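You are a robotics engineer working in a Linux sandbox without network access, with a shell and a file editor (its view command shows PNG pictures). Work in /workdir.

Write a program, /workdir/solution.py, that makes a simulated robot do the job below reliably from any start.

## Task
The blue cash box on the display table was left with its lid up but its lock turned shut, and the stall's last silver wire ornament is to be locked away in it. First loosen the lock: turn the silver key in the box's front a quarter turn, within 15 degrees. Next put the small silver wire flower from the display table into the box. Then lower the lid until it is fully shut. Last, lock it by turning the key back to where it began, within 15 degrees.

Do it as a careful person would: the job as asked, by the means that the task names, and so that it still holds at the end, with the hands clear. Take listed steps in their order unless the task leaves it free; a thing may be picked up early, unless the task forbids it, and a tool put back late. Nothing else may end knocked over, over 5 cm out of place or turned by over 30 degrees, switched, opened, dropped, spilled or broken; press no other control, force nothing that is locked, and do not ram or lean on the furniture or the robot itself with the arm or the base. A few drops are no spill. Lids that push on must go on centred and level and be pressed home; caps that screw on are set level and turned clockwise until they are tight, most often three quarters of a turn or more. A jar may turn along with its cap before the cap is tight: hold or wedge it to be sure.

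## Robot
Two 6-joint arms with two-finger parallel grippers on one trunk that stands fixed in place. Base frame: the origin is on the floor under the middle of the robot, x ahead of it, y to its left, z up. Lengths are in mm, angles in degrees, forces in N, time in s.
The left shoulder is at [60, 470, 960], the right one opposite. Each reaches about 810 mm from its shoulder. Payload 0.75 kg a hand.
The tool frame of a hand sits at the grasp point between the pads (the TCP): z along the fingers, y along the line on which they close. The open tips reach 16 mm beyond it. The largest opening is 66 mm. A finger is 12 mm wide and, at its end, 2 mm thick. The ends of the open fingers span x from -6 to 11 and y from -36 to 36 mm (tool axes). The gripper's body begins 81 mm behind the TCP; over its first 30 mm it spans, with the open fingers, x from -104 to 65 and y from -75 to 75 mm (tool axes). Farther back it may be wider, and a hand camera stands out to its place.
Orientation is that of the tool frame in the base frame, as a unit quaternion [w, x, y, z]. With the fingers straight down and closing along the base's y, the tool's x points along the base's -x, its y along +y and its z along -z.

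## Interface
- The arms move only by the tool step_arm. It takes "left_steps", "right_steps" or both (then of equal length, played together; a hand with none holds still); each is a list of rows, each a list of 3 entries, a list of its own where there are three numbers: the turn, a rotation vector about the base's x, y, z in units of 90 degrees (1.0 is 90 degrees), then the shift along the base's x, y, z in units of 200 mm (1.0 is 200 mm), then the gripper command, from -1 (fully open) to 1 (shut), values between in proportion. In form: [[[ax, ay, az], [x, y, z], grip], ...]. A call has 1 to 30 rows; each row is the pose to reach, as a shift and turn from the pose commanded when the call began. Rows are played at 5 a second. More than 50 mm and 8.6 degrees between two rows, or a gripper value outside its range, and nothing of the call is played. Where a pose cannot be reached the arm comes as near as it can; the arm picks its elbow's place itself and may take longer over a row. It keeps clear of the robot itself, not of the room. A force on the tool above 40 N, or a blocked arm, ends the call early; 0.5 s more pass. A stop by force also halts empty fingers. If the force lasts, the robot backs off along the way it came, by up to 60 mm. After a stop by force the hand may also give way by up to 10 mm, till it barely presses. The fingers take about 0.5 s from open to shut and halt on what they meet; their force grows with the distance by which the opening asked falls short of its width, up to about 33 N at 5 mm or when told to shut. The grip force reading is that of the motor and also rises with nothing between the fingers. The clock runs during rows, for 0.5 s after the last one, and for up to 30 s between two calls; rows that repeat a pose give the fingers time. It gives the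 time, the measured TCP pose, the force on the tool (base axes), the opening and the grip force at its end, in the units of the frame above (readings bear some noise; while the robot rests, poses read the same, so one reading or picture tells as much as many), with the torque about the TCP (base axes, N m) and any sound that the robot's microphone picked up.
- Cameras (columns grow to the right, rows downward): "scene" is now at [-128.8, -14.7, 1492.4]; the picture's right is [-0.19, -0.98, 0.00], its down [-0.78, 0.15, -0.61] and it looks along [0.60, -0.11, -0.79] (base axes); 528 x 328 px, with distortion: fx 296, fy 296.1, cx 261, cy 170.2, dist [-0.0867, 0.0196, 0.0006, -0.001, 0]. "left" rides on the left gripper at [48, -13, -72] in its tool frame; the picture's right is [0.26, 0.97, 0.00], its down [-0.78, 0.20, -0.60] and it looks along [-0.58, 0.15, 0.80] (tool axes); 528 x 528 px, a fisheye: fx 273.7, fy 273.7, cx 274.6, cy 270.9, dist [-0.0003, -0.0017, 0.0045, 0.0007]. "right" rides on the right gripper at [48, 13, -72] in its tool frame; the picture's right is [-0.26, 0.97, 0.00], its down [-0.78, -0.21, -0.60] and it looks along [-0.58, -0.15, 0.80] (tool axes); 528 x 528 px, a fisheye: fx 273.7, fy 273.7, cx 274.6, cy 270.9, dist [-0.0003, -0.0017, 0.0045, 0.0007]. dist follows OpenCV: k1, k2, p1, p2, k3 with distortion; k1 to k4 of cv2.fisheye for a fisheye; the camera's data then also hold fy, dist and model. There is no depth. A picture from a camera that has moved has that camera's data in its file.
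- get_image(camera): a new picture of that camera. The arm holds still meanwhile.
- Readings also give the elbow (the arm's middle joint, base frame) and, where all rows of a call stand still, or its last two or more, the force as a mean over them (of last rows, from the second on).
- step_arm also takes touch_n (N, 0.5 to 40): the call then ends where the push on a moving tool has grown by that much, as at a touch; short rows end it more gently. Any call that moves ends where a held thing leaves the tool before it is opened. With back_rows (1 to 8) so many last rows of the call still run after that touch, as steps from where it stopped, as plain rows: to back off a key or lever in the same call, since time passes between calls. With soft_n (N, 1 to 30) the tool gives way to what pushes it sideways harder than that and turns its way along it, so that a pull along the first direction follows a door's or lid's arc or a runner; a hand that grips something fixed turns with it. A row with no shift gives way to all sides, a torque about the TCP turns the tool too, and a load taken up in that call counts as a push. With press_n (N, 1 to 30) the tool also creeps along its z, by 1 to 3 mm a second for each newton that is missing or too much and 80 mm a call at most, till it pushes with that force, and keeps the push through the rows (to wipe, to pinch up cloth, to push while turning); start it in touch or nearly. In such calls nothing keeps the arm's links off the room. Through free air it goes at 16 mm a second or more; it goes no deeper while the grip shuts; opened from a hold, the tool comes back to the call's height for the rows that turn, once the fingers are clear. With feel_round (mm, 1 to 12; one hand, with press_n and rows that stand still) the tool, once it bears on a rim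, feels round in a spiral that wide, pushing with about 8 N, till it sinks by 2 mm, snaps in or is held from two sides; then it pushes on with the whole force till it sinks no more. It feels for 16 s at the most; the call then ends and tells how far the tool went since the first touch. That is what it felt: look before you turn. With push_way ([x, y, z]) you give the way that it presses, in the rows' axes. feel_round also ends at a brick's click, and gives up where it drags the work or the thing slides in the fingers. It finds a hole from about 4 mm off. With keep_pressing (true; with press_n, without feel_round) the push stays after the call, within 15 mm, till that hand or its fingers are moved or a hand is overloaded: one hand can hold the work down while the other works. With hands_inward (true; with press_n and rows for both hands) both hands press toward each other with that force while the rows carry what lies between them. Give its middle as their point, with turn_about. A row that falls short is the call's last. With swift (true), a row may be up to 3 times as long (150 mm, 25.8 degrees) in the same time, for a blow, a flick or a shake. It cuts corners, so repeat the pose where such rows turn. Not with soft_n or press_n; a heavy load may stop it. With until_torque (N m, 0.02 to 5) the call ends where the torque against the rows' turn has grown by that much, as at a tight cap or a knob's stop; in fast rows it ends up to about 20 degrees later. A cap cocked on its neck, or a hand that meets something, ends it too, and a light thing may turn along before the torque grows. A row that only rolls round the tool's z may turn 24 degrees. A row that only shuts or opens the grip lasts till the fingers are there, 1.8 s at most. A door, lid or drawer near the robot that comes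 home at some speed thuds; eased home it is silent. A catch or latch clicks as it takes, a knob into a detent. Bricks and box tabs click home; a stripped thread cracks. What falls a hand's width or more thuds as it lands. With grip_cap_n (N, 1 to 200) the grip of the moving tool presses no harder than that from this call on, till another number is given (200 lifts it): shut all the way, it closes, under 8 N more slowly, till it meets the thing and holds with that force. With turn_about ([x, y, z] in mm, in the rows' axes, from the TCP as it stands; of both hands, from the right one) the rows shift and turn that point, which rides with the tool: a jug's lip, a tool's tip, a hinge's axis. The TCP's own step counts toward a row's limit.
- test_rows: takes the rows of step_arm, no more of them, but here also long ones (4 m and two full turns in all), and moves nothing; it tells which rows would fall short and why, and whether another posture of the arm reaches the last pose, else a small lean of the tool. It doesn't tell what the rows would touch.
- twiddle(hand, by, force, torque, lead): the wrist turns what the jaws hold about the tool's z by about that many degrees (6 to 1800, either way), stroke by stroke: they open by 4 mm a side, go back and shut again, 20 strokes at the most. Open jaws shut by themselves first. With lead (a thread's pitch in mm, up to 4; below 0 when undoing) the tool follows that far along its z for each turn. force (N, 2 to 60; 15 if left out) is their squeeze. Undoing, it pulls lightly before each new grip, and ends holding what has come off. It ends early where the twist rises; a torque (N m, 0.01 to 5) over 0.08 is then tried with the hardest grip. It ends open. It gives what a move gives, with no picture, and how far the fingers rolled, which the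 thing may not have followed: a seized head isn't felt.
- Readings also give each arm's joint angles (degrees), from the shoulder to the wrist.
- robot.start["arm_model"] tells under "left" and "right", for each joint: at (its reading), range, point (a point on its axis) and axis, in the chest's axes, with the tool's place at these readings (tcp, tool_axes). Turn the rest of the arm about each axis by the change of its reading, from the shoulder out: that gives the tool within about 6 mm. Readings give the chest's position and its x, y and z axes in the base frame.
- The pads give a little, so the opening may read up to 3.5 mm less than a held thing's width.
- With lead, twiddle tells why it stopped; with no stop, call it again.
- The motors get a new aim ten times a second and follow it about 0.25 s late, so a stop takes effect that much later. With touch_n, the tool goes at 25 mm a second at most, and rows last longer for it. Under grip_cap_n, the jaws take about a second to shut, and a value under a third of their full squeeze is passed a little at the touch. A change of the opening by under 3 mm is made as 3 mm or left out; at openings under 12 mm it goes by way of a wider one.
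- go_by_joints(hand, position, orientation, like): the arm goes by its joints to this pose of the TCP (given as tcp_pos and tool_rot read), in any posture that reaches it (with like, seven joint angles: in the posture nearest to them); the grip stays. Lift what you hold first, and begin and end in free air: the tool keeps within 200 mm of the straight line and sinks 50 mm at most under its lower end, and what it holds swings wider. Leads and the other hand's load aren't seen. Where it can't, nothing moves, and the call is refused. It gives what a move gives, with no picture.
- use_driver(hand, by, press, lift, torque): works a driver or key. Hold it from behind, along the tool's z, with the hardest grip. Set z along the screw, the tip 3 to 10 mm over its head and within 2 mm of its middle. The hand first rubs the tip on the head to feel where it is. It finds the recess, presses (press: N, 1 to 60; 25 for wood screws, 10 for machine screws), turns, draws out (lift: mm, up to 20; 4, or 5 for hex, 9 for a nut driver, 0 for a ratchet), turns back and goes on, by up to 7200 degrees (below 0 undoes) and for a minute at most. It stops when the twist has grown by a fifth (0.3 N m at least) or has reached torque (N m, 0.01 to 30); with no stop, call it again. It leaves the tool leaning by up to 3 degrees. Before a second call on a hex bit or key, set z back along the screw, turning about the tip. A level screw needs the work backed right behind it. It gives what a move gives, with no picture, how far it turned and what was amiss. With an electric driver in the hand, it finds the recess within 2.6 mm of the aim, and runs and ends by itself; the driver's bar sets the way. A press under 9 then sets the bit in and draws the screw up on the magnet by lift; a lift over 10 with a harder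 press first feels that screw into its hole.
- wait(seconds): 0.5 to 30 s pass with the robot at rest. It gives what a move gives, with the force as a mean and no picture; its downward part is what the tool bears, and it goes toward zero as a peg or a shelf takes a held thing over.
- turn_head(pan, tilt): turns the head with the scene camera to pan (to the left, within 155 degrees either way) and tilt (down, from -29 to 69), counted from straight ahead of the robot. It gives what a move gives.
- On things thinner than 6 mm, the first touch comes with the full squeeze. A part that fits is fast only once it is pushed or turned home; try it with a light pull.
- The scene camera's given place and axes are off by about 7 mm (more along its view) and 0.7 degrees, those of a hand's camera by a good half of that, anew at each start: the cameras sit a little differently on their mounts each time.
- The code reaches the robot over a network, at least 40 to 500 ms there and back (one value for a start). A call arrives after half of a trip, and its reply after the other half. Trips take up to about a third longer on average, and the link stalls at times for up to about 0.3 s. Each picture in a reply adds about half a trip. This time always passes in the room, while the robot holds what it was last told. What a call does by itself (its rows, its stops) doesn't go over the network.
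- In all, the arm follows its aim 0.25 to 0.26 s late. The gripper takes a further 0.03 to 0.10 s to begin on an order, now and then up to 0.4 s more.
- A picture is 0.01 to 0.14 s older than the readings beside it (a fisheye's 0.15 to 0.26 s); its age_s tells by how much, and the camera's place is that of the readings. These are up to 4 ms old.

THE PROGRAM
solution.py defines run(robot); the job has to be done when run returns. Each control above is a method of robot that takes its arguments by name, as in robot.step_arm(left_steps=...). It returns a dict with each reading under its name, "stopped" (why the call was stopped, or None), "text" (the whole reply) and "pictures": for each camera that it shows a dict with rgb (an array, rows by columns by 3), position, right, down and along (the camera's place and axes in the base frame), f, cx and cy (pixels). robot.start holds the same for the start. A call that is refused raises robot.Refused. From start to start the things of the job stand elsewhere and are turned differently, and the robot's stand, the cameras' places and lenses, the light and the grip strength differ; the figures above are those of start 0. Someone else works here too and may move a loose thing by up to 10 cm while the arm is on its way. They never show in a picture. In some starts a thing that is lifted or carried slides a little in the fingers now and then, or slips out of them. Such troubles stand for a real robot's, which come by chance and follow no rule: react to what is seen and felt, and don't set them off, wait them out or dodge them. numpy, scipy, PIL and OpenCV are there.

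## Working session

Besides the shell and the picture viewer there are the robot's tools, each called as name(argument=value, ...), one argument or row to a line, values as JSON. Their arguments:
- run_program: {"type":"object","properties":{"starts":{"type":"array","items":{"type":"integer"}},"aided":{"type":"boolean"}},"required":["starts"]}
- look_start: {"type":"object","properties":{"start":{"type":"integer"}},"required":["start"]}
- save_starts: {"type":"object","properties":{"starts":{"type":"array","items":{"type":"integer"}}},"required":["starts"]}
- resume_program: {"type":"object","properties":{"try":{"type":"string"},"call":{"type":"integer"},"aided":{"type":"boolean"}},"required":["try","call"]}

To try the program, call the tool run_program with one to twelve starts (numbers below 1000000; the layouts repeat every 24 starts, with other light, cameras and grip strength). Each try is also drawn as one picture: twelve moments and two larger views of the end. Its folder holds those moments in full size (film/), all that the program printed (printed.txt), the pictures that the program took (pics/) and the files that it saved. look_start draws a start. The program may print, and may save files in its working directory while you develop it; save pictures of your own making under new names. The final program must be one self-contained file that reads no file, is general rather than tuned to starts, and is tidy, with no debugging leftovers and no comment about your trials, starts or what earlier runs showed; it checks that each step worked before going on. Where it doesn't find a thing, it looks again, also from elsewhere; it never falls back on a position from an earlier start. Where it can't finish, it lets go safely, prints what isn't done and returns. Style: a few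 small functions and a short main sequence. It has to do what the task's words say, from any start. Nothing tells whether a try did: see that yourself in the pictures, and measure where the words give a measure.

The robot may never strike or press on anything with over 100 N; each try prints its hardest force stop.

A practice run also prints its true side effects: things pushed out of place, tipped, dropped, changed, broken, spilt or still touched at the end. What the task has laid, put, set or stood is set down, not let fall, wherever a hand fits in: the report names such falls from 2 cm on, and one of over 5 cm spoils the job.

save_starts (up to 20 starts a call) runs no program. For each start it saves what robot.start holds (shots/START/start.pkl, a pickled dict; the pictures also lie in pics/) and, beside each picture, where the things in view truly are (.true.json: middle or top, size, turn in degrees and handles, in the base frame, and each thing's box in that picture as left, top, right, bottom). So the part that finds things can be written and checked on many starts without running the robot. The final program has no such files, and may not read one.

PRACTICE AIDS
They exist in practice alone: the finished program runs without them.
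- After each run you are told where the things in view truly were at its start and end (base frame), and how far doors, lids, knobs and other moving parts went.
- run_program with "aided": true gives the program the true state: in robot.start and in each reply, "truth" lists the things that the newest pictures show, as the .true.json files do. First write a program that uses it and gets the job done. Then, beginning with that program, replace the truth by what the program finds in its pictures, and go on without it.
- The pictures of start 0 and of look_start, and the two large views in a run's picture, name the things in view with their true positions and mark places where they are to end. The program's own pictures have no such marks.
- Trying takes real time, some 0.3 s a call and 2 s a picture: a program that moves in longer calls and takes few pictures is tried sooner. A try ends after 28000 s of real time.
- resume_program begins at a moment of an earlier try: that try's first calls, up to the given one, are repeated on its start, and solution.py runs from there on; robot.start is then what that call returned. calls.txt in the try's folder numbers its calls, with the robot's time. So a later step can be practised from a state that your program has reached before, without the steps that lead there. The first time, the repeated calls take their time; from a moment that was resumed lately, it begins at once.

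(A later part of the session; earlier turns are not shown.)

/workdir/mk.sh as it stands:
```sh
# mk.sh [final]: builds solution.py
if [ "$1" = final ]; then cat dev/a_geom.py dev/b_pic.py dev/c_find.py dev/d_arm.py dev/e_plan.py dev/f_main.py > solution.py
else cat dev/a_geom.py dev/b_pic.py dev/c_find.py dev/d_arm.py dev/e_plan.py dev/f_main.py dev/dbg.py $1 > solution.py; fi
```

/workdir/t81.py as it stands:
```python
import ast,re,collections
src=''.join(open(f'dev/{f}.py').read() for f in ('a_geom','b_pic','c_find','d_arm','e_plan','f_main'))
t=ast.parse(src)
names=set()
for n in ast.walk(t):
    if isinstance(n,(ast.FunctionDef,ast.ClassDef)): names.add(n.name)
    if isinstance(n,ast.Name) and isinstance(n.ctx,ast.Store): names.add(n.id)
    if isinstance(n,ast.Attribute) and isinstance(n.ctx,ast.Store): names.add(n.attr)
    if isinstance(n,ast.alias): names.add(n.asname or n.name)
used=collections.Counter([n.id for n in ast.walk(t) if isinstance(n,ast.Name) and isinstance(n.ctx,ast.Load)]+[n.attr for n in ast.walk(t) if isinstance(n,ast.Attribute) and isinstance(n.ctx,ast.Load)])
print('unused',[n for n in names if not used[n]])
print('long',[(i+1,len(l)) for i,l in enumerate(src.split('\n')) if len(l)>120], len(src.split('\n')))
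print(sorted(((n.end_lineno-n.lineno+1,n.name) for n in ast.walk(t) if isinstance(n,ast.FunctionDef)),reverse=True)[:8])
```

```bash
cd /workdir && cat dev/f_main.py
```

```text
# ---------------------------------------------------------------- the steps

def park(hand):
    """Takes the hand up and back to where it is out of the scene camera's view."""
    rest = pose([280, 300 * hand.side, 1050], tool_axes(-Z, -X))
    if hand.tool[0, 3] > 400:
        up = raised(hand.tool, np.clip(950 - hand.tool[2, 3], 0, 80))
        with suppress(Failure):
            hand.move(pose(-20 * X) @ up, pose([400 - up[0, 3], 0, 30]) @ up, stride=40)
    hand.shift, hand.lean = np.zeros(3), np.eye(3)
    if distance(hand.tool, rest) > 60:
        hand.travel(rest)
    hand.set_grip(OPENING)


def approach(hand, target, distances):
    """Nears a pose at the box along the fingers, looking at each of these distances."""
    for way in distances:
        hand.move(drawn_back(target, way), stride=15 + way / 4)
        hand.look()
        hand.settle(drawn_back(target, way), within=4 + way / 20)


def roll_to_click(hand, start, goal):
    """Rolls the key to near its goal, and on in small steps till the lock clicks; tells whether it did."""
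    step = 8 if goal else -8
    hand.try_move(hand.tool @ pose(axes=turn(Z * (start - goal + 3 * step))), until_torque=0.4)
    hand.clicked = False
    for _ in range(6):
        if not hand.clicked:
            hand.try_move(hand.tool @ pose(axes=turn(-Z * step)), until_torque=0.4)
    return hand.clicked


def turn_key(hands, box, goal):
    hand, grip = plan_key(hands, box, goal)
    hand.travel(raised(drawn_back(grip, 110), 40))
    picture = hand.look()
    if goal == 0 and not is_shut(picture, hand.to_camera() @ box.pose):
        raise Failure("the lid is not fully shut")
    hand.set_grip(30)
    try:
        approach(hand, grip, (70, 35, 12))
        hand.move(grip, stride=6)  # ending forward, the joints' play lets the hand stand firm against the pinch
        hand.settle(grip, within=4)
        hand.set_grip(0, force=15)
        clicked = 1 < hand.opening < 16 and roll_to_click(hand, box.key, goal)
    finally:
        hand.set_grip(30)
        hand.try_move(drawn_back(hand.tool, 40), stride=15)
    seen = key_angle(hand.look(insist=False), hand.to_camera() @ box.pose)
    box.key = goal if abs(seen - goal) < (30 if clicked else 8) else seen
    if box.key != goal:
        raise Failure("the key has not turned all the way")


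def survey(box, flower):
    """Looks for the flower round the box; gives the hand that saw it and its view, or None if it lies in the box."""
    last_seen = [] if flower.pose is None else [spot_under(flower.pose)[:2]]
    for hand in flower.hands:
        around = [[box.front + ahead, box.pose[1, 3] + hand.side * aside]
                  for ahead, aside in ((30, 225), (-20, 50), (30, 370), (90, 260))]
        for spot in (np.append(place, TABLE_Z) for place in last_seen + around):
            if view_of(hand, spot) is None:
                continue
            hand.travel(view_of(hand, spot))
            view = hand.look(insist=False), hand.to_camera()
            if flower.carried and wire_inside(*view, box.pose) > 100:
                return None
            rest = find_flower(*view, spot, 120, 0.55)
            if rest is not None:
                flower.pose = rest
                return hand, view
        park(hand)
    raise Failure("the flower is nowhere to be seen")


def find_obstacles(hand, box, spot, views):
    """Points on the box and on what else stands round the spot, which the hand also looks at from right above."""
    above = view_of(hand, spot * [0, 1, 1] + [min(spot[0] + 110, 690), 65 * hand.side, 0])
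    if above is not None:
        hand.travel(above)
        views = views + [(hand.photograph(), hand.to_camera())]
    return np.vstack([find_clutter(views, spot, box), box.edges()])


def pick_flower(hand, flower, bearing, pitch, opening):
    """Nears the flower, looking at it anew on the way, and pinches it."""
    hand.move(flower_approach(flower_grip(flower.pose, bearing, pitch))[0])
    for way in (90, 45, 0):
        hand.move(drawn_back(flower_grip(flower.pose, bearing, pitch), way), stride=15 + way / 4)
        spot = spot_under(flower.pose)
        rest = find_flower(hand.photograph(), hand.to_camera(), spot, 0, 0.45, range(-12, 13, 3))
        if rest is None or np.linalg.norm(spot_under(rest) - spot) > 15 + way / 4:
            raise Failure("the flower is not where it was")
        flower.pose = rest
        hand.set_grip(opening if way < 90 else OPENING)
        hand.settle(drawn_back(flower_grip(rest, bearing, pitch), way), within=2 + way / 15)
    hand.set_grip(0, force=12)
    if hand.opening < 1:
        raise Failure("the fingers have missed the flower")
    flat = bearing + (90 if hand.opening > 20 else 0)
    flower.pose = turn_about(hold_point(rest), Z * (flat - bearing_of(rest[:3, 0]))) @ rest


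def set_inside(hand, release, gap):
    """Carries the flower over the box's rim and down to its floor; takes it back if that cannot be done."""
    grip = hand.tool
    try:
        hand.move(raised(grip, 72), stride=15)
        approach(hand, raised(release, 65 - gap), (30, 0))
    except Failure:
        if hand.holding:
            hand.move(raised(grip, 80), raised(grip, 2), stride=15)
        raise
    hand.follow([release], stride=12)


def carry_flower(hand, other, box, flower, obstacles):
    """Takes the held flower into the box, or else along the table to where a hand can get a better hold of it."""
    grip = hand.tool
    release, gap = plan_release(hand, box, grip, flower.pose)
    takers = [other] * (not flower.handed_over) + [hand] * (hand.opening > 20) if gap > 12 else []
    for taker in takers:
        move = plan_aside(hand, taker, box, grip, flower.pose, obstacles)
        if move is not None:
            hand.move(raised(grip, 10), raised(move @ grip, 10), move @ grip, stride=15)
            flower.pose = move @ flower.pose
            if taker is other:
                flower.hands, flower.handed_over = [other, hand], True
            return
    if gap > 42:
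        raise Failure("the inside of the box is out of reach")
    flower.carried = True
    set_inside(hand, release, gap)


def stow_flower(box, flower):
    scene = box.photograph()
    seen = survey(box, flower)
    if seen is None:
        return
    hand, view = seen
    other = next(other for other in flower.hands if other is not hand)
    obstacles = find_obstacles(hand, box, spot_under(flower.pose), [view, (scene, inverse(scene.place))])
    way = plan_pick(hand, flower.pose, obstacles)
    if way is None:
        flower.hands = [other, hand]
        raise Failure(f"the flower is out of the {hand.name} hand's reach")
    try:
        pick_flower(hand, flower, *way)
        carry_flower(hand, other, box, flower, obstacles)
    finally:
        hand.set_grip(min(OPENING, hand.opening + LET_GO))
        hand.try_move(raised(hand.tool, 45), raised(drawn_back(hand.tool, 50), 65), stride=18)
    hand.set_grip(OPENING)
    if not flower.carried or wire_inside(hand.look(insist=False), hand.to_camera(), box.pose) < 100:
        raise Failure("the flower is not in the box yet")


def slip_out(hand, box, axes):
    """Lowers the finger that bears the lid's lip aslant past the box's rim, farther out where it lands on it."""
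    for x in (-86, -92, -98):
        above, below = (pose(apply(box.pose, tip), axes) @ pose(Y * OPENING / 2 - TIP)
                        for tip in ([x, LIP_HOLD, 66], [x - 10, LIP_HOLD, 47]))
        hand.follow([above], stride=4)
        hand.follow([below], stride=1)
        lag = (hand.tool - below)[2, 3]
        if lag < 7:
            return
        hand.move(raised(hand.tool, lag + 3), stride=5)


def lower_lid(hand, box):
    """Draws the lid over and lowers it on one finger. The lid will block the view, so the hand looks beforehand."""
    arc = lid_arc(box, *plan_lid(hand, box))
    hand.travel(raised(arc[-1], 50))
    hand.move(drawn_back(arc[-1], 55))
    hand.look()
    correction = hand.shift, hand.lean
    hand.move(raised(hand.tool, 60))
    hand.travel(drawn_back(arc[0], 110))
    approach(hand, arc[0], (100, 50))
    box.possible_lids = [0, 80, 92, LID_OPEN]
    try:
        hand.follow(arc[:1], stride=7)
        hand.follow(arc[1:6], stride=15)
        hand.shift, hand.lean = correction
        hand.follow(arc[6:], stride=12)
        slip_out(hand, box, arc[-1][:3, :3])
    finally:
        hand.try_move(drawn_back(hand.tool, 35), stride=8)
    hand.move(drawn_back(hand.tool, 45))


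def shut_lid(hand, box):
    if box.lid:
        lower_lid(hand, box)
        park(hand)
        box.search()
    if box.lid:
        raise Failure("the lid has not come down")
    box.possible_lids = [0]


def attempt(name, step, hands, box):
    """Tries a step, each time from rest and after a new look at the box; tells whether it worked."""
    for _ in range(8):
        try:
            for hand in hands:
                park(hand)
            box.search()
            step()
            return True
        except Failure as trouble:
            print(f"{name}: {trouble}")
    return False


def run(robot):
    box = Box(robot)
    hands = left, right = Hand(robot, "left", box), Hand(robot, "right", box)
    flower = Flower([right, left])
    for hand in hands:
        hand.calibrate(robot.start["pictures"][hand.name])
    steps = [("Unlocking the box", lambda: turn_key(hands, box, 90)),
             ("Putting the flower in", lambda: stow_flower(box, flower)),
             ("Shutting the lid", lambda: shut_lid(left, box)),
             ("Locking the box", lambda: turn_key(hands, box, 0))]
    while steps and attempt(*steps[0], hands, box):
        steps.pop(0)
    for hand in hands:
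        with suppress(Failure):
            park(hand)
    for name, _ in steps:
        print("Not done:", name)
```

```bash
cd /workdir && cat dev/a_geom.py dev/c_find.py
```

```text
"""Unlock the cash box, put the wire flower in, lower the lid and lock the box again.

The arms' readings are several degrees off, so every approach is steered by the hand's camera: the camera is
placed on the hand by the outline of the fingers, and the hand is placed in the room by the outline of the box.
Poses are 4 x 4 matrices; lengths are in mm and angles in degrees.
"""
from contextlib import suppress
from itertools import product

import cv2
import numpy as np
from scipy import ndimage
from scipy.optimize import differential_evolution, least_squares
from scipy.spatial.transform import Rotation

X, Y, Z = np.eye(3)
TABLE_Z = 740.0
OPENING, LET_GO = 66.0, 12.0  # the gripper's widest opening, and how far it opens to free the pinched flower
MARGIN = 15.0  # how far the gripper should stay from what it isn't to touch
PLAY = np.array([0.17, 1.2, 0.45, 0.2, 0.2, 0.2])  # how far each joint trails its command

# The box's frame: origin under its middle, x from the key to the hinge, y to the left, z up.
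BOX_LOW, BOX_HIGH = np.array([-85.0, -125.0, 0.0]), np.array([85.0, 125.0, 52.8])
FLOOR = 3.0
HINGE = np.array([85.0, 0.0, 54.0])
LID_LOW, LID_HIGH = np.array([-170.0, -125.0, -1.2]), np.array([0.0, 125.0, 30.0])  # from the hinge, when shut
LIP_LOW, LIP_HIGH = np.array([-184.0, -35.0, 3.5]), np.array([-170.0, 35.0, 7.5])
LID_OPEN = 105.0
LIP_HOLD = 27.0  # how far from its middle a finger bears the lip, so as to miss the key
SEAM = np.array([-85.0, 0.0, 53.5])
KEY = np.array([-85.0, 0.0, 30.0])  # where the key's axis meets the box's front
PLATE_RADIUS, PLATE_HEIGHT = 10.5, 3.3
BOW = np.array([[-13.0, 0, -11], [-35, 0, -11], [-35, 0, 11], [-13, 0, 11]])  # the corners of the upright key's bow
BOW_THICKNESS = 2.4

# The flower's frame: origin under its foot, x along its flat head. A petal is a loop from the bead, given by its
# tip, its width and its bulge. The flower rests on its foot or on either side.
FLOWER_MIDDLE, FOOT_RADIUS = np.array([0.0, 0.0, 24.0]), 20.4
BEAD = np.array([2.0, 0.2, 29.6])
PETALS = np.array([[[0.1, 1.8, -25.6], [10.4, 0.3, -5.6], [-1.5, -5.8, -0.5]],
                   [[24.1, 0.7, -9.7], [1.9, -4.8, 6.9], [0.0, -4.8, -16.1]],
                   [[12.5, -3.4, 9.4], [-0.1, -0.1, 9.1], [-1.9, 10.5, 13.3]],
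                   [[-20.4, 2.9, 9.9], [-6.3, -0.6, -5.1], [1.1, -21.4, -18.1]],
                   [[-25.5, -1.9, -14.8], [-0.9, -4.4, -5.1], [3.7, 11.0, -3.4]]])
FLOWER_TILTS = (0, 115, -115)
FLOWER_BLOCK = [[-24, -26, -12], [30, 26, 38]]  # the space that it takes in the tool frame when held

# A finger in the tool frame, y counted outward from half the opening: its outline as the hand's camera sees it,
# and further points that enclose the rest of it.
FINGER_OUTLINE = np.array([[15.4, 17.8, -20.0], [7.9, 2.3, 16.5], [7.9, 0.1, 16.5], [-1.7, 0.0, 16.3],
                           [-24.0, 6.25, -45.0]])
FINGER_HULL = np.array([[29.0, 3.0, -46.0], [29.0, 32.0, -46.0], [26.0, 32.0, -70.0], [-28.0, 6.0, -75.0]])
FINGER_SECTIONS = np.array([[-70, -28, 26, 32], [-46, -24, 29, 32], [-20, -15, 15.4, 18], [16.5, -1.7, 7.9, 2.3]])
GRIPPER_BLOCKS = [[[-22, -75, -92], [22, 75, -70]], [[22, -33, -88], [65, 33, -62]],
                  [[-104, -21, -125], [-60, 21, -85]], [[-60, -35, -200], [40, 35, -92]]]
TIP = np.array([3.0, 0.0, 16.4])
POSTURE = np.array([50.0, 35.0, 80.0, -55.0, 50.0, -80.0])  # the joints of either arm over the table, roughly
LOWEST = np.array([-180, -180, -180, -180, -180, -220])  # joints count from here, so no reach needs a full roll


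class Failure(Exception):
    """A step could not be done."""


# ---------------------------------------------------------------- geometry

def unit(v):
    return v / np.linalg.norm(v, axis=-1, keepdims=True)


def pose(position=(0, 0, 0), axes=np.eye(3)):
    matrix = np.eye(4)
    matrix[:3, :3], matrix[:3, 3] = axes, position
    return matrix


def turn(vector):
    return Rotation.from_rotvec(vector, degrees=True).as_matrix()


def turn_between(a, b):
    """The rotation vector that takes pose a's axes to pose b's."""
    return Rotation.from_matrix(b[:3, :3] @ a[:3, :3].T).as_rotvec(degrees=True)


def distance(a, b):
    """How far two poses are apart, a degree counting as a millimetre."""
    return np.hypot(np.linalg.norm((a - b)[:3, 3]), np.linalg.norm(turn_between(a, b)))


def nudge(six):
    return pose(six[:3], turn(six[3:6]))


def turn_about(point, vector):
    return pose(point) @ pose(axes=turn(vector)) @ pose(-np.asarray(point))


def inverse(matrix):
    return pose(-matrix[:3, :3].T @ matrix[:3, 3], matrix[:3, :3].T)


def apply(matrix, points):
    return np.asarray(points) @ matrix[:3, :3].T + matrix[:3, 3]


def in_steps(poses, stride):
    """The poses, with so many between them that no step is over stride mm or a fifth of that in degrees."""
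    steps = [poses[0]]
    for a, b in zip(poses, poses[1:]):
        shift, rotation = (b - a)[:3, 3], turn_between(a, b)
        count = int(np.ceil(max(np.linalg.norm(shift), 5 * np.linalg.norm(rotation), 1e-6) / stride))
        steps += [pose(a[:3, 3] + shift * part, turn(rotation * part) @ a[:3, :3])
                  for part in np.arange(1, count + 1) / count]
    return steps


def tool_axes(along, camera_side):
    z = unit(np.asarray(along, float))
    x = unit(camera_side - z * (z @ camera_side))
    return np.column_stack([x, np.cross(z, x), z])


def heading(bearing, pitch=0.0):
    """The direction with this bearing that points down by pitch."""
    return turn(Z * bearing) @ turn(Y * pitch) @ X


def bearing_of(vector):
    return np.degrees(np.arctan2(vector[1], vector[0]))


def on_level(origin, rays, height):
    """Where rays meet the level plane at this height."""
    return origin + rays * (height - origin[2]) / rays[..., 2:]


def line_samples(a, b, count):
    """Points along a line, without its ends, and its direction at each."""
    points = a + (b - a) * ((np.arange(count) + 0.5) / count)[:, None]
    return points, np.tile(unit(b - a), (count, 1))


def joined(pieces):
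    return tuple(np.concatenate(column) for column in zip(*pieces))




# ---------------------------------------------------------------- finding the flower and what stands by it

def flower_wire():
    """Points along the flower's wire, in its own frame."""
    angle, part = np.linspace(0, np.pi, 60)[:, None], np.sqrt(np.linspace(0.01, 1, 150))
    out = np.sin(angle)
    petals = [BEAD + out * (tip + np.sin(2 * angle) * width + (1 - out) * bulge) for tip, width, bulge in PETALS]
    spiral = turn(Z * (777 - 767 * part)[:, None]) @ X * (1.7 + 18.7 * part)[:, None] + Z
    return 0.975 * np.vstack(petals + [spiral])


def flower_at_rest(spot, bearing, tilt):
    """The flower's pose with its middle over this spot of a level surface."""
    axes = turn(Z * bearing) @ turn(X * tilt)
    return pose(spot - axes @ FLOWER_MIDDLE * [1, 1, 0] + FOOT_RADIUS * abs(axes[2, 1]) * Z, axes)


def spot_under(rest):
    return np.append(apply(rest, FLOWER_MIDDLE)[:2], rest[2, 3] - FOOT_RADIUS * abs(rest[2, 1]))


def level_pixels(picture, to_camera, spot, reach):
    """The pixels of a level millimetre grid round the spot; its columns go along x."""
    return picture.project(apply(to_camera, spot + np.mgrid[-reach:reach + 1, -reach:reach + 1, 0:1].T[0]))


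def thin_lines(picture, pixels):
    """How much each pixel of a grid looks like wire, from 0 to 1."""
    light = np.clip(60 * np.log(sample(picture.sharp, pixels) / 8 + 1), 0, 255).astype(np.uint8)
    return np.clip((cv2.absdiff(light, cv2.medianBlur(light, 9)) - 2.0) / 8, 0, 1) * picture.is_free(pixels)


def match_flower(picture, to_camera, spot, reach, bearings, tilts):
    """The likeness, spot, bearing and tilt of the flower that fits the picture best within reach of the spot."""
    half, level, camera, wire = 44, spot + 12 * Z, inverse(to_camera)[:3, 3], flower_wire()
    pixels = level_pixels(picture, to_camera, level, reach + half)
    coloured = (sample(picture.colour, pixels) > 0.3) & picture.is_free(pixels)
    lines = thin_lines(picture, pixels) * ~ndimage.binary_dilation(coloured, iterations=2)
    lines = cv2.GaussianBlur(lines.astype(np.float32), (0, 0), 1.0)
    doubt = ndimage.uniform_filter(coloured.astype(np.float32), 51)[half:-half, half:-half]
    fits = []
    for tilt in tilts:
        for bearing in bearings:
            shadow = on_level(camera, apply(flower_at_rest(spot, bearing, tilt), wire) - camera, level[2])
            columns, rows = np.clip(np.rint(shadow - level + half).astype(int), 0, 2 * half).T[:2]
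            model = np.zeros((2 * half + 1, 2 * half + 1), np.float32)
            model[rows, columns] = 1
            scores = cv2.matchTemplate(lines, cv2.GaussianBlur(model, (0, 0), 1.3), cv2.TM_CCOEFF_NORMED)
            _, likeness, _, place = cv2.minMaxLoc(scores - 0.6 * doubt)
            fits.append((likeness, spot + np.append(np.subtract(place, reach), 0), bearing, tilt))
    return max(fits, key=lambda fit: fit[0])


def find_flower(picture, to_camera, spot, reach, least, rises=(0,)):
    """The flower's pose within about reach of the spot, or None; its size decides between these rises of the table."""
    tiles, eye = np.arange(-(reach // 60), reach // 60 + 1) * 60, inverse(to_camera)[:3, 3] - FLOWER_MIDDLE
    fits = [match_flower(picture, to_camera, spot + [x, y, 0], 30, range(0, 360, 15), FLOWER_TILTS)
            for x in tiles for y in tiles]
    fits = [match_flower(picture, to_camera, on_level(eye, rough - eye, rough[2] + rise), 4,
                         bearing + np.arange(-12, 13, 4), FLOWER_TILTS)
            for _, rough, bearing, _ in sorted(fits, key=lambda fit: -fit[0])[:3] for rise in rises]
    likeness, *place = max(fits, key=lambda fit: fit[0])
    return flower_at_rest(*place) if likeness > least else None


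def wire_inside(picture, to_camera, box_pose):
    """How many square millimetres of wire show through the box's opening, away from its lock and hinge."""
    pixels = level_pixels(picture, to_camera @ box_pose, BOX_HIGH * Z, 117)
    y, x = np.mgrid[-117:118, -117:118]
    inside = (np.abs(x + 3) < 74) & ((x > -60) | (np.abs(y) > 30))
    return (inside & (thin_lines(picture, pixels) > 0.9)).sum()


def find_clutter(views, spot, box):
    """The points of the space round the spot that show the same colour, not the box's, to all who see them."""
    points = np.mgrid[-220:221:7.0, -220:221:7.0, 7:170:7.0].reshape(3, -1).T + spot
    hues, witnesses, filled = np.zeros_like(points), np.zeros(len(points)), np.ones(len(points), bool)
    for picture, to_camera in views:
        pixels = picture.project(apply(to_camera, points))
        seen, camera = picture.is_free(pixels), inverse(to_camera @ box.pose)[:3, 3]
        filled &= ~seen | (sample(picture.colour, pixels) > 0.25)
        filled &= np.isinf(hit_distance(box_blocks(box.lid), camera, apply(inverse(box.pose), points) - camera))
        hues += unit(sample_colours(picture.hue, pixels) + 1e-9) * seen[:, None]
        witnesses += seen
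    return points[filled & (witnesses > 1) & (np.linalg.norm(hues, axis=1) > 0.9 * witnesses)]
```

```bash
cd /workdir && cat dev/d_arm.py
```

```text
# ---------------------------------------------------------------- the arms

class Kinematics:
    """An arm's joints as robot.start tells them."""
    MOVING = [0, 1, 3, 4, 5, 6]

    def __init__(self, start, name):
        model = start["arm_model"][name]
        chest = pose(start["chest position"], np.array(start["chest axes"]).T)
        self.zero = np.array(model["at"])[self.MOVING]
        self.low, self.high = np.array(model["range"])[self.MOVING].T
        self.points = apply(chest, np.array(model["point"])[self.MOVING])
        self.axes = unit(np.array(model["axis"])[self.MOVING] @ chest[:3, :3].T)
        self.tool = chest @ pose(model["tcp"], Rotation.from_matrix(np.array(model["tool_axes"]).T).as_matrix())

    def forward(self, joints):
        """The tool's pose, and each joint's point and axis."""
        carried, points, axes = np.eye(4), [], []
        for point, axis, rotation in zip(self.points, self.axes, turn(self.axes * (joints - self.zero)[:, None])):
            points.append(apply(carried, point))
            axes.append(carried[:3, :3] @ axis)
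            carried = carried @ pose(point - rotation @ point, rotation)
        return carried @ self.tool, np.array(points), np.array(axes)

    def solve(self, target, near):
        """The joints next to near that reach the pose, or None."""
        joints = np.array(near, float)
        for _ in range(25):
            tool, points, axes = self.forward(joints)
            miss = np.concatenate([target[:3, 3] - tool[:3, 3], 3 * turn_between(tool, target)])
            if np.linalg.norm(miss) < 0.1:
                return joints
            jacobian = np.hstack([np.radians(np.cross(axes, tool[:3, 3] - points)), 3 * axes]).T
            step = np.linalg.solve(jacobian.T @ jacobian + 0.02 * np.eye(6), jacobian.T @ miss)
            joints += step * min(1.0, 25 / np.abs(step).max())
        return None

    def room(self, joints):
        """How far the joints are from their limits, from a straight elbow and from a straight wrist."""
        if joints is None:
            return -np.inf
        return min((joints - self.low).min(), (self.high - joints).min(), (joints[2] - 32) / 2, (joints[4] - 10) / 2)


class Box:
    """Where the cash box stands, how far its lid is open and how far its key is turned."""

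    def __init__(self, robot):
        self.robot, self.pose, self.lid, self.key = robot, None, LID_OPEN, 0
        self.possible_lids = [LID_OPEN]
        self.front = np.inf  # the table reaches at least this near to the robot

    def photograph(self):
        return Picture(self.robot.get_image(camera="scene")["pictures"]["scene"])

    def search(self):
        """Finds the box and the angle of its lid with the scene camera."""
        for pan, tilt in ((0, 48), (20, 54), (-20, 54), (0, 35), (45, 48), (-45, 48)):
            self.robot.turn_head(pan=pan, tilt=tilt)
            picture = self.photograph()
            found, _, lid = max(((*find_box(picture, lid), lid) for lid in self.possible_lids), key=lambda fit: fit[1])
            if found is not None:
                self.pose, self.lid, self.front = found, lid, min(self.front, found[0, 3] - 45)
                return
        raise Failure("the box is nowhere to be seen")

    def has_moved(self):
        """Tells whether the box now fits the scene camera's picture much better elsewhere."""
        picture = self.photograph()
        _, count, share = fit_box(picture, lambda six: inverse(picture.place) @ self.pose @ nudge(six), self.lid,
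                                  np.array([1, 1, 10, 0.05, 0.05, 0.5]), (8, 5, 3, 2))
        found, fit = find_box(picture, self.lid)
        return found is not None and fit > 1.5 * count * share

    def distance_to(self, spot):
        return np.linalg.norm(np.maximum(np.abs(apply(inverse(self.pose), spot)) - BOX_HIGH, 0))

    def edges(self):
        """Points along the edges of the box, its lid and its key."""
        return apply(self.pose, np.vstack([block_edges(box_blocks(self.lid))[0], np.linspace(KEY, KEY - 40 * X, 14)]))


class Flower:
    """Where the flower last lay on the table, which hand is to try for it first, and whether it may be in the box."""

    def __init__(self, hands):
        self.pose, self.hands, self.handed_over, self.carried = None, hands, False, False


class Hand:
    """One arm. Its poses are true ones: the readings, corrected by what its camera last saw of the box."""

    def __init__(self, robot, name, box):
        self.robot, self.name, self.box = robot, name, box
        self.side = 1 if name == "left" else -1
        self.state = robot.start
        self.arm = Kinematics(robot.start, name)
        self.shift, self.lean = np.zeros(3), np.eye(3)
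        self.blind_way = np.inf  # how far it has gone since it last saw the box
        self.grip = OPENING
        self.slack = np.zeros(6)
        self.mount, self.clicked, self.holding = None, False, False

    def read(self, what):
        return np.array(self.state[f"{self.name}_{what}"])

    @property
    def reading(self):
        return pose(self.read("tcp_pos"), Rotation.from_quat(np.roll(self.read("tool_rot"), -1)).as_matrix())

    @property
    def tool(self):
        reading = self.reading
        return pose(reading[:3, 3] + self.shift, self.lean @ reading[:3, :3])

    @property
    def joints(self):
        return self.read("joint angles")[Kinematics.MOVING]

    @property
    def opening(self):
        return float(self.read("gripper_width"))

    def as_read(self, target):
        return pose(target[:3, 3] - self.shift, self.lean.T @ target[:3, :3])

    def joints_for(self, target):
        """The joints that reach the pose with the elbow up and the wrist bent down, or None."""
        joints = self.arm.solve(self.as_read(target), POSTURE)
        if joints is not None and joints[4] < 0:
            joints[3:] = joints[3:] * [1, -1, 1] + [180, 0, 180]
        return None if joints is None else (joints - LOWEST) % 360 + LOWEST

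    def room_along(self, path):
        """The least room that the joints have on the way through these poses."""
        joints = self.joints_for(path[0])
        room = self.arm.room(joints)
        for step in path[1:]:
            if joints is None:
                break
            joints = self.arm.solve(self.as_read(step), joints)
            room = min(room, self.arm.room(joints))
        return room

    def call(self, control, **arguments):
        try:
            reply = getattr(self.robot, control)(**arguments)
        except self.robot.Refused as refusal:
            raise Failure(f"the {self.name} arm refuses a move ({refusal})")
        before = self.reading
        self.state = {**self.state, **reply}
        self.blind_way += distance(before, self.reading)
        self.clicked |= "click" in reply["text"]
        self.holding &= "held thing left" not in reply["text"]
        return reply["stopped"]

    def take_up_play(self, change):
        """A joint trails its command by its play, on the side that it last came from."""
        self.slack = np.clip(self.slack + 10 * change, -PLAY, PLAY)

    def aims(self, path):
        """The commands that take the tool along the path in spite of the play; the first is the present one."""
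        joints, tool = self.joints, self.tool
        origin = self.arm.forward(joints)[0]
        aims = [self.arm.forward(joints + self.slack)[0]]
        for step in path:
            rotation = turn(self.lean.T @ turn_between(tool, step))
            reached = self.arm.solve(pose((origin + step - tool)[:3, 3], rotation @ origin[:3, :3]), joints)
            if reached is None:
                raise Failure(f"the {self.name} hand cannot reach where it should go")
            self.take_up_play(reached - joints)
            joints = reached
            aims.append(self.arm.forward(joints + self.slack)[0])
        return aims

    def play(self, aims, **options):
        """Plays a row for each aim after the first; gives why the arm was stopped, if it was."""
        for first in range(0, len(aims) - 1, 30):
            rows = [[(turn_between(aims[first], aim) / 90).tolist(), ((aim - aims[first])[:3, 3] / 200).tolist(),
                     1 - 2 * self.grip / OPENING] for aim in aims[first + 1:first + 31]]
            stopped = self.call("step_arm", **{f"{self.name}_steps": rows}, **options)
            if stopped:
                return stopped
        return None

    def try_move(self, *targets, stride=30.0, **options):
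        """Goes in straight lines through the poses; gives why the arm was stopped, if it was."""
        aims = self.aims(in_steps([self.tool, *targets], stride)[1:])
        return self.play(in_steps(aims, 42), **options)

    def move(self, *targets, stride=30.0):
        stopped = self.try_move(*targets, stride=stride)
        if stopped:
            raise Failure(f"the {self.name} hand was stopped ({stopped})")

    def follow(self, path, stride):
        """Goes along the path, and on from the nearest pose where the joints' friction was taken for a push."""
        for _ in range(2):
            if not self.try_move(*path, stride=stride):
                return
            path = path[np.argmin([distance(self.tool, step) for step in path]):]
        self.move(*path, stride=stride)

    def settle(self, target, within=2.0):
        """Makes up for what the joints' friction has left of the way."""
        for _ in range(3):
            if distance(self.tool, target) > within:
                self.move(target)
        if distance(self.tool, target) > within + 15:
            raise Failure(f"the {self.name} hand does not get to where it should go")

    def travel(self, target):
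        """Goes through free air to the pose: by the joints where the tool has to turn far."""
        before, joints, aim = self.joints, self.joints_for(target), self.as_read(target)
        if self.arm.room(joints) < 0:
            raise Failure(f"the {self.name} hand cannot reach where it should go")
        if np.abs(joints - before).max() < 45:
            return self.move(target, stride=40)
        self.call("go_by_joints", hand=self.name, position=aim[:3, 3].tolist(), like=np.insert(joints, 2, 0).tolist(),
                  orientation=np.roll(Rotation.from_matrix(aim[:3, :3]).as_quat(), 1).tolist())
        self.take_up_play(self.joints - before)

    def set_grip(self, opening, force=200):
        if opening != self.grip:
            self.grip, self.holding = opening, opening == 0
            for _ in range(3):
                stopped = self.play([pose()] * (3 if opening else 6), grip_cap_n=force)
                if not stopped and (opening or self.read("grasp_force") > force / 2):
                    break

    def calibrate(self, data):
        """Places the camera on the hand by a picture of the open fingers, if it shows them well."""
        picture = Picture(data)
        mount, share = find_mount(picture, inverse(self.reading) @ picture.place, self.opening)
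        if share > 0.7:
            self.mount = mount

    def photograph(self):
        data = self.robot.get_image(camera=self.name)["pictures"][self.name]
        if self.mount is None:
            self.calibrate(data)
        if self.mount is None:
            raise Failure(f"the {self.name} hand's camera does not show the fingers")
        picture = Picture(data)
        hide_gripper(picture, self.mount, self.opening)
        return picture

    def to_camera(self):
        """From the room to this hand's camera."""
        return inverse(self.tool @ self.mount)

    def match_box(self, picture):
        """The tool's pose with which the box lies right in the picture, or None."""
        tool, doubt = self.tool, np.interp(self.blind_way, [50, 150], [0.3, 1])

        def fit(spread, reaches):
            return fit_box(picture, lambda six: inverse(tool @ nudge(six) @ self.mount) @ self.box.pose, self.box.lid,
                           np.repeat(spread, 3), reaches)

        near = fit((2 + 4 * doubt, 2 * doubt), (18, 10, 6, 3, 2))
        far = fit((14.0, 5.0), (50, 30, 18, 10, 6, 3, 2))
        six, count, share = far if far[1] * far[2] > (1 + 0.1 / doubt) * near[1] * near[2] else near
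        tool = tool @ nudge(six)
        shift, lean = (tool - self.reading)[:3, 3], turn_between(self.reading, tool)
        likely = np.linalg.norm(shift) < 55 and np.linalg.norm(lean) < 12
        return tool if likely and share > 0.55 and count * share > 26 else None

    def look(self, insist=True):
        """Corrects the hand's pose by the box in a new picture; gives the picture.

        A large correction may mean that the box has been moved, which the scene camera decides.
        """
        picture = self.photograph()
        tool = self.match_box(picture)
        if (tool is None or distance(tool, self.tool) > 18) and self.box.has_moved():
            raise Failure("the box has been moved")
        if tool is not None:
            self.shift, self.lean = (tool - self.reading)[:3, 3], tool[:3, :3] @ self.reading[:3, :3].T
            self.blind_way = 0.0
        elif insist:
            raise Failure(f"the {self.name} hand's camera does not find the box")
        return picture
```

```bash
cd /workdir && cat dev/b_pic.py
```

```text
# ---------------------------------------------------------------- pictures

class Picture:
    """A picture with its camera's lens; points and rays are in the camera's frame."""

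    def __init__(self, data):
        self.rgb = data["rgb"].astype(np.float32)
        self.fisheye = data["model"] == "fisheye"
        self.focal, self.centre = np.array([data["f"], data["fy"]]), np.array([data["cx"], data["cy"]])
        self.dist = np.asarray(data["dist"], float)
        axes = Rotation.from_matrix(np.column_stack([data["right"], data["down"], data["along"]]))
        self.place = pose(data["position"], axes.as_matrix())
        self.smooth = cv2.GaussianBlur(self.rgb, (0, 0), 0.9)
        self.bright, self.sharp = self.smooth.max(axis=2), cv2.GaussianBlur(self.rgb.mean(axis=2), (0, 0), 0.6)
        rows, columns = np.indices(self.bright.shape)
        self.free = np.ones(self.bright.shape, np.uint8)
        if self.fisheye:
            self.free[np.hypot(columns - self.centre[0], rows - self.centre[1]) > 290] = 0
        red, green, blue = np.moveaxis(self.smooth, 2, 0)
        tint = (blue - red) / (blue + red + 12)
        cloth = (np.abs(tint - 0.03) < 0.14) & (self.bright > np.percentile(self.bright, 60))
        self.tint = tint - np.median(tint[cloth])
        self.blue = np.clip((self.tint - 0.13) / 0.06, -1, 1)  # 1 on the box's paint, -1 off it
        self.blue[green > blue] = -1
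        hue = np.log(self.smooth + 15)
        hue -= hue.mean(axis=2, keepdims=True)
        self.hue = hue - np.median(hue[cloth], axis=0)
        self.colour = np.linalg.norm(self.hue, axis=2)  # how unlike the grey cloth

    def project(self, points):
        x, y, z = np.moveaxis(points, -1, 0)
        k = self.dist
        if self.fisheye:
            radius = np.maximum(np.hypot(x, y), 1e-9)
            t = np.arctan2(radius, z)
            scale = t * (1 + np.polyval([k[3], k[2], k[1], k[0], 0], np.minimum(t, 1.5) ** 2)) / radius
            flat = [x * scale, y * scale]
        else:
            x, y = x / z, y / z
            r2 = x * x + y * y
            scale = 1 + np.polyval([k[4], k[1], k[0], 0], r2)
            flat = [x * scale + 2 * k[2] * x * y + k[3] * (r2 + 2 * x * x),
                    y * scale + 2 * k[3] * x * y + k[2] * (r2 + 2 * y * y)]
        return np.stack(flat, axis=-1) * self.focal + self.centre

    def rays(self, pixels):
        flat = ((np.asarray(pixels, float) - self.centre) / self.focal).reshape(-1, 1, 2)
        undistort = cv2.fisheye.undistortPoints if self.fisheye else cv2.undistortPoints
        flat = undistort(flat, np.eye(3), self.dist).reshape(np.shape(pixels))
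        return unit(np.concatenate([flat, np.ones(flat.shape[:-1] + (1,))], axis=-1))

    def edge_pixels(self, to_camera, points, directions):
        """Where points of edges lie in the picture, and the edges' normals there."""
        pixels = self.project(apply(to_camera, points))
        along = unit(self.project(apply(to_camera, points + 0.1 * directions)) - pixels + 1e-12)
        return pixels, np.stack([-along[..., 1], along[..., 0]], axis=-1)

    def is_free(self, pixels):
        return ndimage.map_coordinates(self.free, [pixels[..., 1], pixels[..., 0]], order=0) > 0

    def hide(self, points, margin):
        """Marks the hull of these points as not to be looked at."""
        hull = cv2.convexHull(np.clip(self.project(points), -2000, 2000).astype(np.int32))
        cv2.fillConvexPoly(self.free, hull, 0)
        cv2.polylines(self.free, [hull], True, 0, 2 * margin)


def sample(image, pixels):
    return ndimage.map_coordinates(image, [pixels[..., 1], pixels[..., 0]], order=1, mode="nearest")


def sample_colours(image, pixels):
    return np.stack([sample(image[..., channel], pixels) for channel in range(3)], axis=-1)


def profiles(pixels, normals, offsets):
    return pixels[:, None] + normals[:, None] * offsets[:, None]


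def strongest_step(image, pixels, normals, reach, least):
    """Seeks the steepest rise of the image along each normal; gives its pixel and whether there is one."""
    offsets = np.arange(-reach, reach + 0.1, 0.25)
    rise = (sample(image, profiles(pixels, normals, offsets + 1))
            - sample(image, profiles(pixels, normals, offsets - 1)))
    best = rise.argmax(axis=1)
    found = (rise.max(axis=1) > least) & (best > 0) & (best < len(offsets) - 1)
    return pixels + normals * offsets[best, None], found


def fit_edges(picture, to_camera, six, points, targets, normals, spread, tolerance):
    """The six numbers, held to zero by spread, with which to_camera(six) lays the points on the found edges."""
    def misses(values):
        across = ((picture.project(apply(to_camera(values), points)) - targets) * normals).sum(axis=1)
        return np.concatenate([np.arctan(across / tolerance), 0.5 * values / spread])
    result = least_squares(misses, six, x_scale=spread, max_nfev=12)
    return result.x, np.abs(result.fun[:len(points)]) < np.pi / 4


# ---------------------------------------------------------------- finding the fingers

def finger_points(points, side, opening):
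    return (points + Y * opening / 2) * [1, side, 1]


def find_mount(picture, given, opening):
    """The camera's true pose in the tool frame, from the open fingers' outline, and the share of it that fits."""
    pieces = []
    for side in (-1, 1):
        corners = finger_points(FINGER_OUTLINE, side, opening)
        for first, count in ((0, 12), (2, 6), (3, 24)):
            points, directions = line_samples(corners[first], corners[first + 1], count)
            pieces.append((points, directions * side))
    points, directions = joined(pieces)

    def to_camera(six):
        return inverse(pose(six[:3]) @ given @ pose(axes=turn(six[3:])))

    shifts = np.mgrid[-12:12.1:1.2, -12:12.1:1.2, -12:12.1:1.2].reshape(3, -1).T
    pixels, normals = picture.edge_pixels(inverse(given), points - shifts[:, None], directions)
    light = np.log(picture.bright + 10)
    contrast = np.clip(sample(light, pixels + 3 * normals) - sample(light, pixels - 3 * normals), -0.6, 0.6)
    six = np.concatenate([shifts[contrast.mean(axis=1).argmax()], np.zeros(3)])
    for reach in (6, 4, 2.5):
        pixels, normals = picture.edge_pixels(to_camera(six), points, directions)
        targets, found = strongest_step(picture.bright, pixels, normals, reach, 12)
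        six, good = fit_edges(picture, to_camera, six, points[found], targets[found], normals[found],
                              np.repeat([4.0, 0.25], 3), reach / 3)
    return inverse(to_camera(six)), good.sum() / len(points)


def hide_gripper(picture, mount, opening):
    to_camera = inverse(mount)
    for side in (-1, 1):
        outline, hull = finger_points(FINGER_OUTLINE, side, opening), finger_points(FINGER_HULL, side, opening)
        picture.hide(apply(to_camera, outline), 4)
        picture.hide(apply(to_camera, np.vstack([outline[[0, 4]], hull])), 6)
    picture.free[int(picture.centre[1]) + 165:] = 0


# ---------------------------------------------------------------- finding the box

def lid_pose(angle):
    return pose(HINGE, turn(Y * angle))


def box_blocks(lid):
    """The box as blocks, each a pose in the box's frame and two corners; lid is its angle, or None to leave it out."""
    blocks = [(pose(), BOX_LOW, BOX_HIGH)]
    if lid is not None:
        blocks += [(lid_pose(lid), LID_LOW, LID_HIGH), (lid_pose(lid), LIP_LOW, LIP_HIGH)]
    return blocks


def hit_distance(blocks, origin, rays):
    """How far each ray goes before it meets a block; infinite where it meets none."""
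    nearest = np.full(rays.shape[:-1], np.inf)
    for place, low, high in blocks:
        start, way = apply(inverse(place), origin), rays @ place[:3, :3] + 1e-12
        a, b = (low - start) / way, (high - start) / way
        enter, leave = np.minimum(a, b).max(axis=-1), np.maximum(a, b).min(axis=-1)
        nearest = np.where((enter < leave) & (enter > 0), np.minimum(nearest, enter), nearest)
    return nearest


def block_edges(blocks):
    pieces = []
    for place, low, high in blocks:
        for axis, way in enumerate(np.eye(3)):
            for corner in np.ndindex(2, 2):
                a = np.where(np.insert(corner, axis, 0), high, low)
                length = (high - low)[axis]
                count = max(1, int(length / (3 if length < 100 else 6)))
                pieces.append(line_samples(apply(place, a), apply(place, a + way * length), count))
    return joined(pieces)


def box_outline(picture, to_camera, lid):
    """The points of the box's outline that can be seen, their pixels, and normals that point off the paint."""
    blocks, camera = box_blocks(lid), inverse(to_camera)
    points, directions = block_edges(blocks)
    pixels, normals = picture.edge_pixels(to_camera, points, directions)
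    seen = picture.is_free(pixels) & (np.linalg.norm((points - HINGE)[:, ::2], axis=1) > 4)
    points, pixels, normals = points[seen], pixels[seen], normals[seen]
    if len(points):
        rays = picture.rays(profiles(pixels, normals, np.array([-0.7, 0.7]))) @ camera[:3, :3].T
        before, behind = np.isfinite(hit_distance(blocks, camera[:3, 3], rays)).T
        rim = before != behind
        points, pixels, normals = points[rim], pixels[rim], (normals * np.where(before, 1, -1)[:, None])[rim]
    return points, pixels, normals


def plate_outline(picture, to_camera):
    """The same for the round plate of the lock."""
    angles = np.radians(np.arange(0, 360, 12))
    outward = np.column_stack([0 * angles, np.cos(angles), np.sin(angles)])
    towards_camera = inverse(to_camera)[:3, 3] - KEY
    far_side = outward @ towards_camera < 0
    points = KEY + outward * PLATE_RADIUS - X * PLATE_HEIGHT * far_side[:, None]
    pixels, normals = picture.edge_pixels(to_camera, points, np.cross(X, outward))
    normals *= np.sign(((pixels.mean(axis=0) - pixels) * normals).sum(axis=1))[:, None]
    seen = picture.is_free(pixels) & (-unit(towards_camera)[0] > 0.35)
    return points[seen], pixels[seen], normals[seen]


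def paint_border(picture, pixels, normals, reach):
    """Seeks, as far as reach along each normal, where the box's paint ends."""
    depth = int(np.clip(reach / 2, 3, 12))
    offsets = np.arange(-reach - depth, reach + depth + 1.0)
    line = profiles(pixels, normals, offsets)
    total = np.cumsum(sample(picture.blue, line) * picture.is_free(line), axis=1)
    step = (2 * total[:, depth:-depth] - total[:, :-2 * depth] - total[:, 2 * depth:]) / (2 * depth)
    offsets = offsets[depth:-depth] + 0.5
    best = (step - 0.25 * np.abs(offsets) / reach).argmax(axis=1)
    return pixels + normals * offsets[best, None], step[np.arange(len(best)), best] > 0.6


def colour_border(picture, pixels, normals, reach):
    """The same to a fraction of a pixel, by the steepest change between the colours on either side."""
    offsets = np.arange(-reach - 1, reach + 1.1, 0.25)
    line = profiles(pixels, normals, offsets)
    colours = sample_colours(picture.smooth, line)
    change = ((colours[:, 8:] - colours[:, :-8]) * unit(colours[:, -1:] - colours[:, :1] + 1e-6)).sum(axis=2)
    best = change.argmax(axis=1)
    tints = sample(picture.tint, line[:, [0, -1]])
    found = (tints[:, 0] - tints[:, 1] > 0.07) & (best > 0) & (best < change.shape[1] - 1)
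    return pixels + normals * offsets[4 + best, None], found & picture.is_free(line).all(axis=1)


def lid_seam(picture, to_camera, reach):
    """Points of the dark seam under the shut lid's front, their normals, the darkest pixels and which are clear."""
    points, directions = line_samples(SEAM - 120 * Y, SEAM + 120 * Y, 60)
    pixels, normals = picture.edge_pixels(to_camera, points, directions)
    seen = picture.is_free(pixels) & (np.abs(points[:, 1]) > LIP_HIGH[1] + 10)
    points, pixels, normals = points[seen], pixels[seen], normals[seen]
    offsets = np.arange(-reach, reach + 0.1, 0.25)
    left, middle, right = (sample(picture.bright, profiles(pixels, normals, offsets + way)) for way in (-4, 0, 4))
    darkness = 1 - middle / (np.minimum(left, right) + 1)
    return points, normals, pixels + normals * offsets[darkness.argmax(axis=1), None], darkness.max(axis=1) > 0.12


def is_shut(picture, to_camera):
    """Tells whether nothing but a thin seam shows between the lid and the box."""
    *_, thin = lid_seam(picture, to_camera, 2)
    return 2 * thin.sum() > len(thin)


def box_marks(picture, to_camera, lid, reach):
    """Points on the box, their normals in the picture, the pixels that seem to show them and which were found."""
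    points, pixels, normals = box_outline(picture, to_camera, lid)
    close = picture.fisheye and reach <= 18
    if close:  # from near by, the face of the lid that looks up has a grey sheen
        along, _, up = apply(inverse(lid_pose(lid)), points).T
        painted = (up < LID_HIGH[2] - 1) | (lid > 0) & (along > LID_LOW[0] + 1)
        points, pixels, normals = joined([(points[painted], pixels[painted], normals[painted]),
                                          plate_outline(picture, to_camera)])
    marks = points, normals, *(paint_border if reach > 3 else colour_border)(picture, pixels, normals, reach)
    return joined([marks, lid_seam(picture, to_camera, reach)]) if close and lid == 0 else marks


def fit_box(picture, to_camera, lid, spread, reaches):
    """Fits to_camera(six) to the box; gives six, how many points fit, and their share of those in view."""
    six = np.zeros(6)
    for reach in reaches:
        points, normals, targets, found = box_marks(picture, to_camera(six), lid, reach)
        if len(points) < 12:
            return six, 0, 0.0
        six, good = fit_edges(picture, to_camera, six, points[found], targets[found], normals[found], spread,
                              max(reach / 3, 0.9))
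    return six, int(good.sum()), good.sum() / len(points)


def find_box(picture, lid):
    """The box's pose on the table from the scene camera's picture, or None, and how well it fits."""
    _, _, stats, middles = cv2.connectedComponentsWithStats((picture.blue > 0).astype(np.uint8))
    paint = np.array([45.0, 0, 70]) if lid > 45 else np.array([0, 0, 50.0])  # about the middle of what shows
    best, most = None, 70
    for blob in 1 + np.argsort(-stats[1:, cv2.CC_STAT_AREA])[:3]:
        ray = picture.place[:3, :3] @ picture.rays(middles[blob])
        if ray[2] > -0.2:
            continue
        middle = on_level(picture.place[:3, 3], ray, TABLE_Z + paint[2])
        for bearing in range(-60, 61, 20):
            guess = pose(middle, turn(Z * bearing)) @ pose(-paint)
            six, count, share = fit_box(picture, lambda s: inverse(picture.place) @ guess @ nudge(s), lid,
                                        np.array([60, 60, 10, 0.05, 0.05, 25]), (18, 12, 8, 5, 3, 2))
            if count * share > most and share > 0.55:
                best, most = guess @ nudge(six * [1, 1, 0, 0, 0, 1]), count * share
    return best, most


def key_angle(picture, to_camera):
    """The angle at which the edges of the key's bow fit the picture best."""
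    points, directions = joined([line_samples(a + y * Y, b + y * Y, 10) for a, b in zip(BOW, np.roll(BOW, 1, axis=0))
                                 for y in (-BOW_THICKNESS / 2, BOW_THICKNESS / 2)])
    light, shifts = np.log(picture.smooth + 20), np.mgrid[-3:4, -3:4].reshape(2, -1).T

    def fit(angle):
        pixels, normals = picture.edge_pixels(to_camera @ pose(KEY, turn(-X * angle)), points, directions)
        pixels = pixels + shifts[:, None]
        step = np.linalg.norm(sample_colours(light, pixels + normals) - sample_colours(light, pixels - normals), axis=2)
        return (np.minimum(step, 0.15) * picture.is_free(pixels)).mean(axis=1).max()

    return max(range(-6, 97, 3), key=fit)
```

```bash
cd /workdir && rm -rf dev_v5 && cp -r dev dev_v5 && sh mk.sh final && python -c "import solution" && python t81.py && wc -l solution.py && grep -n -i "truth\|dbg\|pickle\|open(" solution.py | head; ls runs | sed 's/.*start//' | sort -n | uniq | tail -5
```

```text
unused ['run', '__init__', '_']
long [] 1267
[(24, 'find_mount'), (23, '__init__'), (22, 'plan_release'), (21, 'stow_flower'), (20, 'turn_key'), (20, 'plan_aside'), (20, 'lower_lid'), (19, 'survey')]
1266 solution.py
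328
329
331
334
335
```

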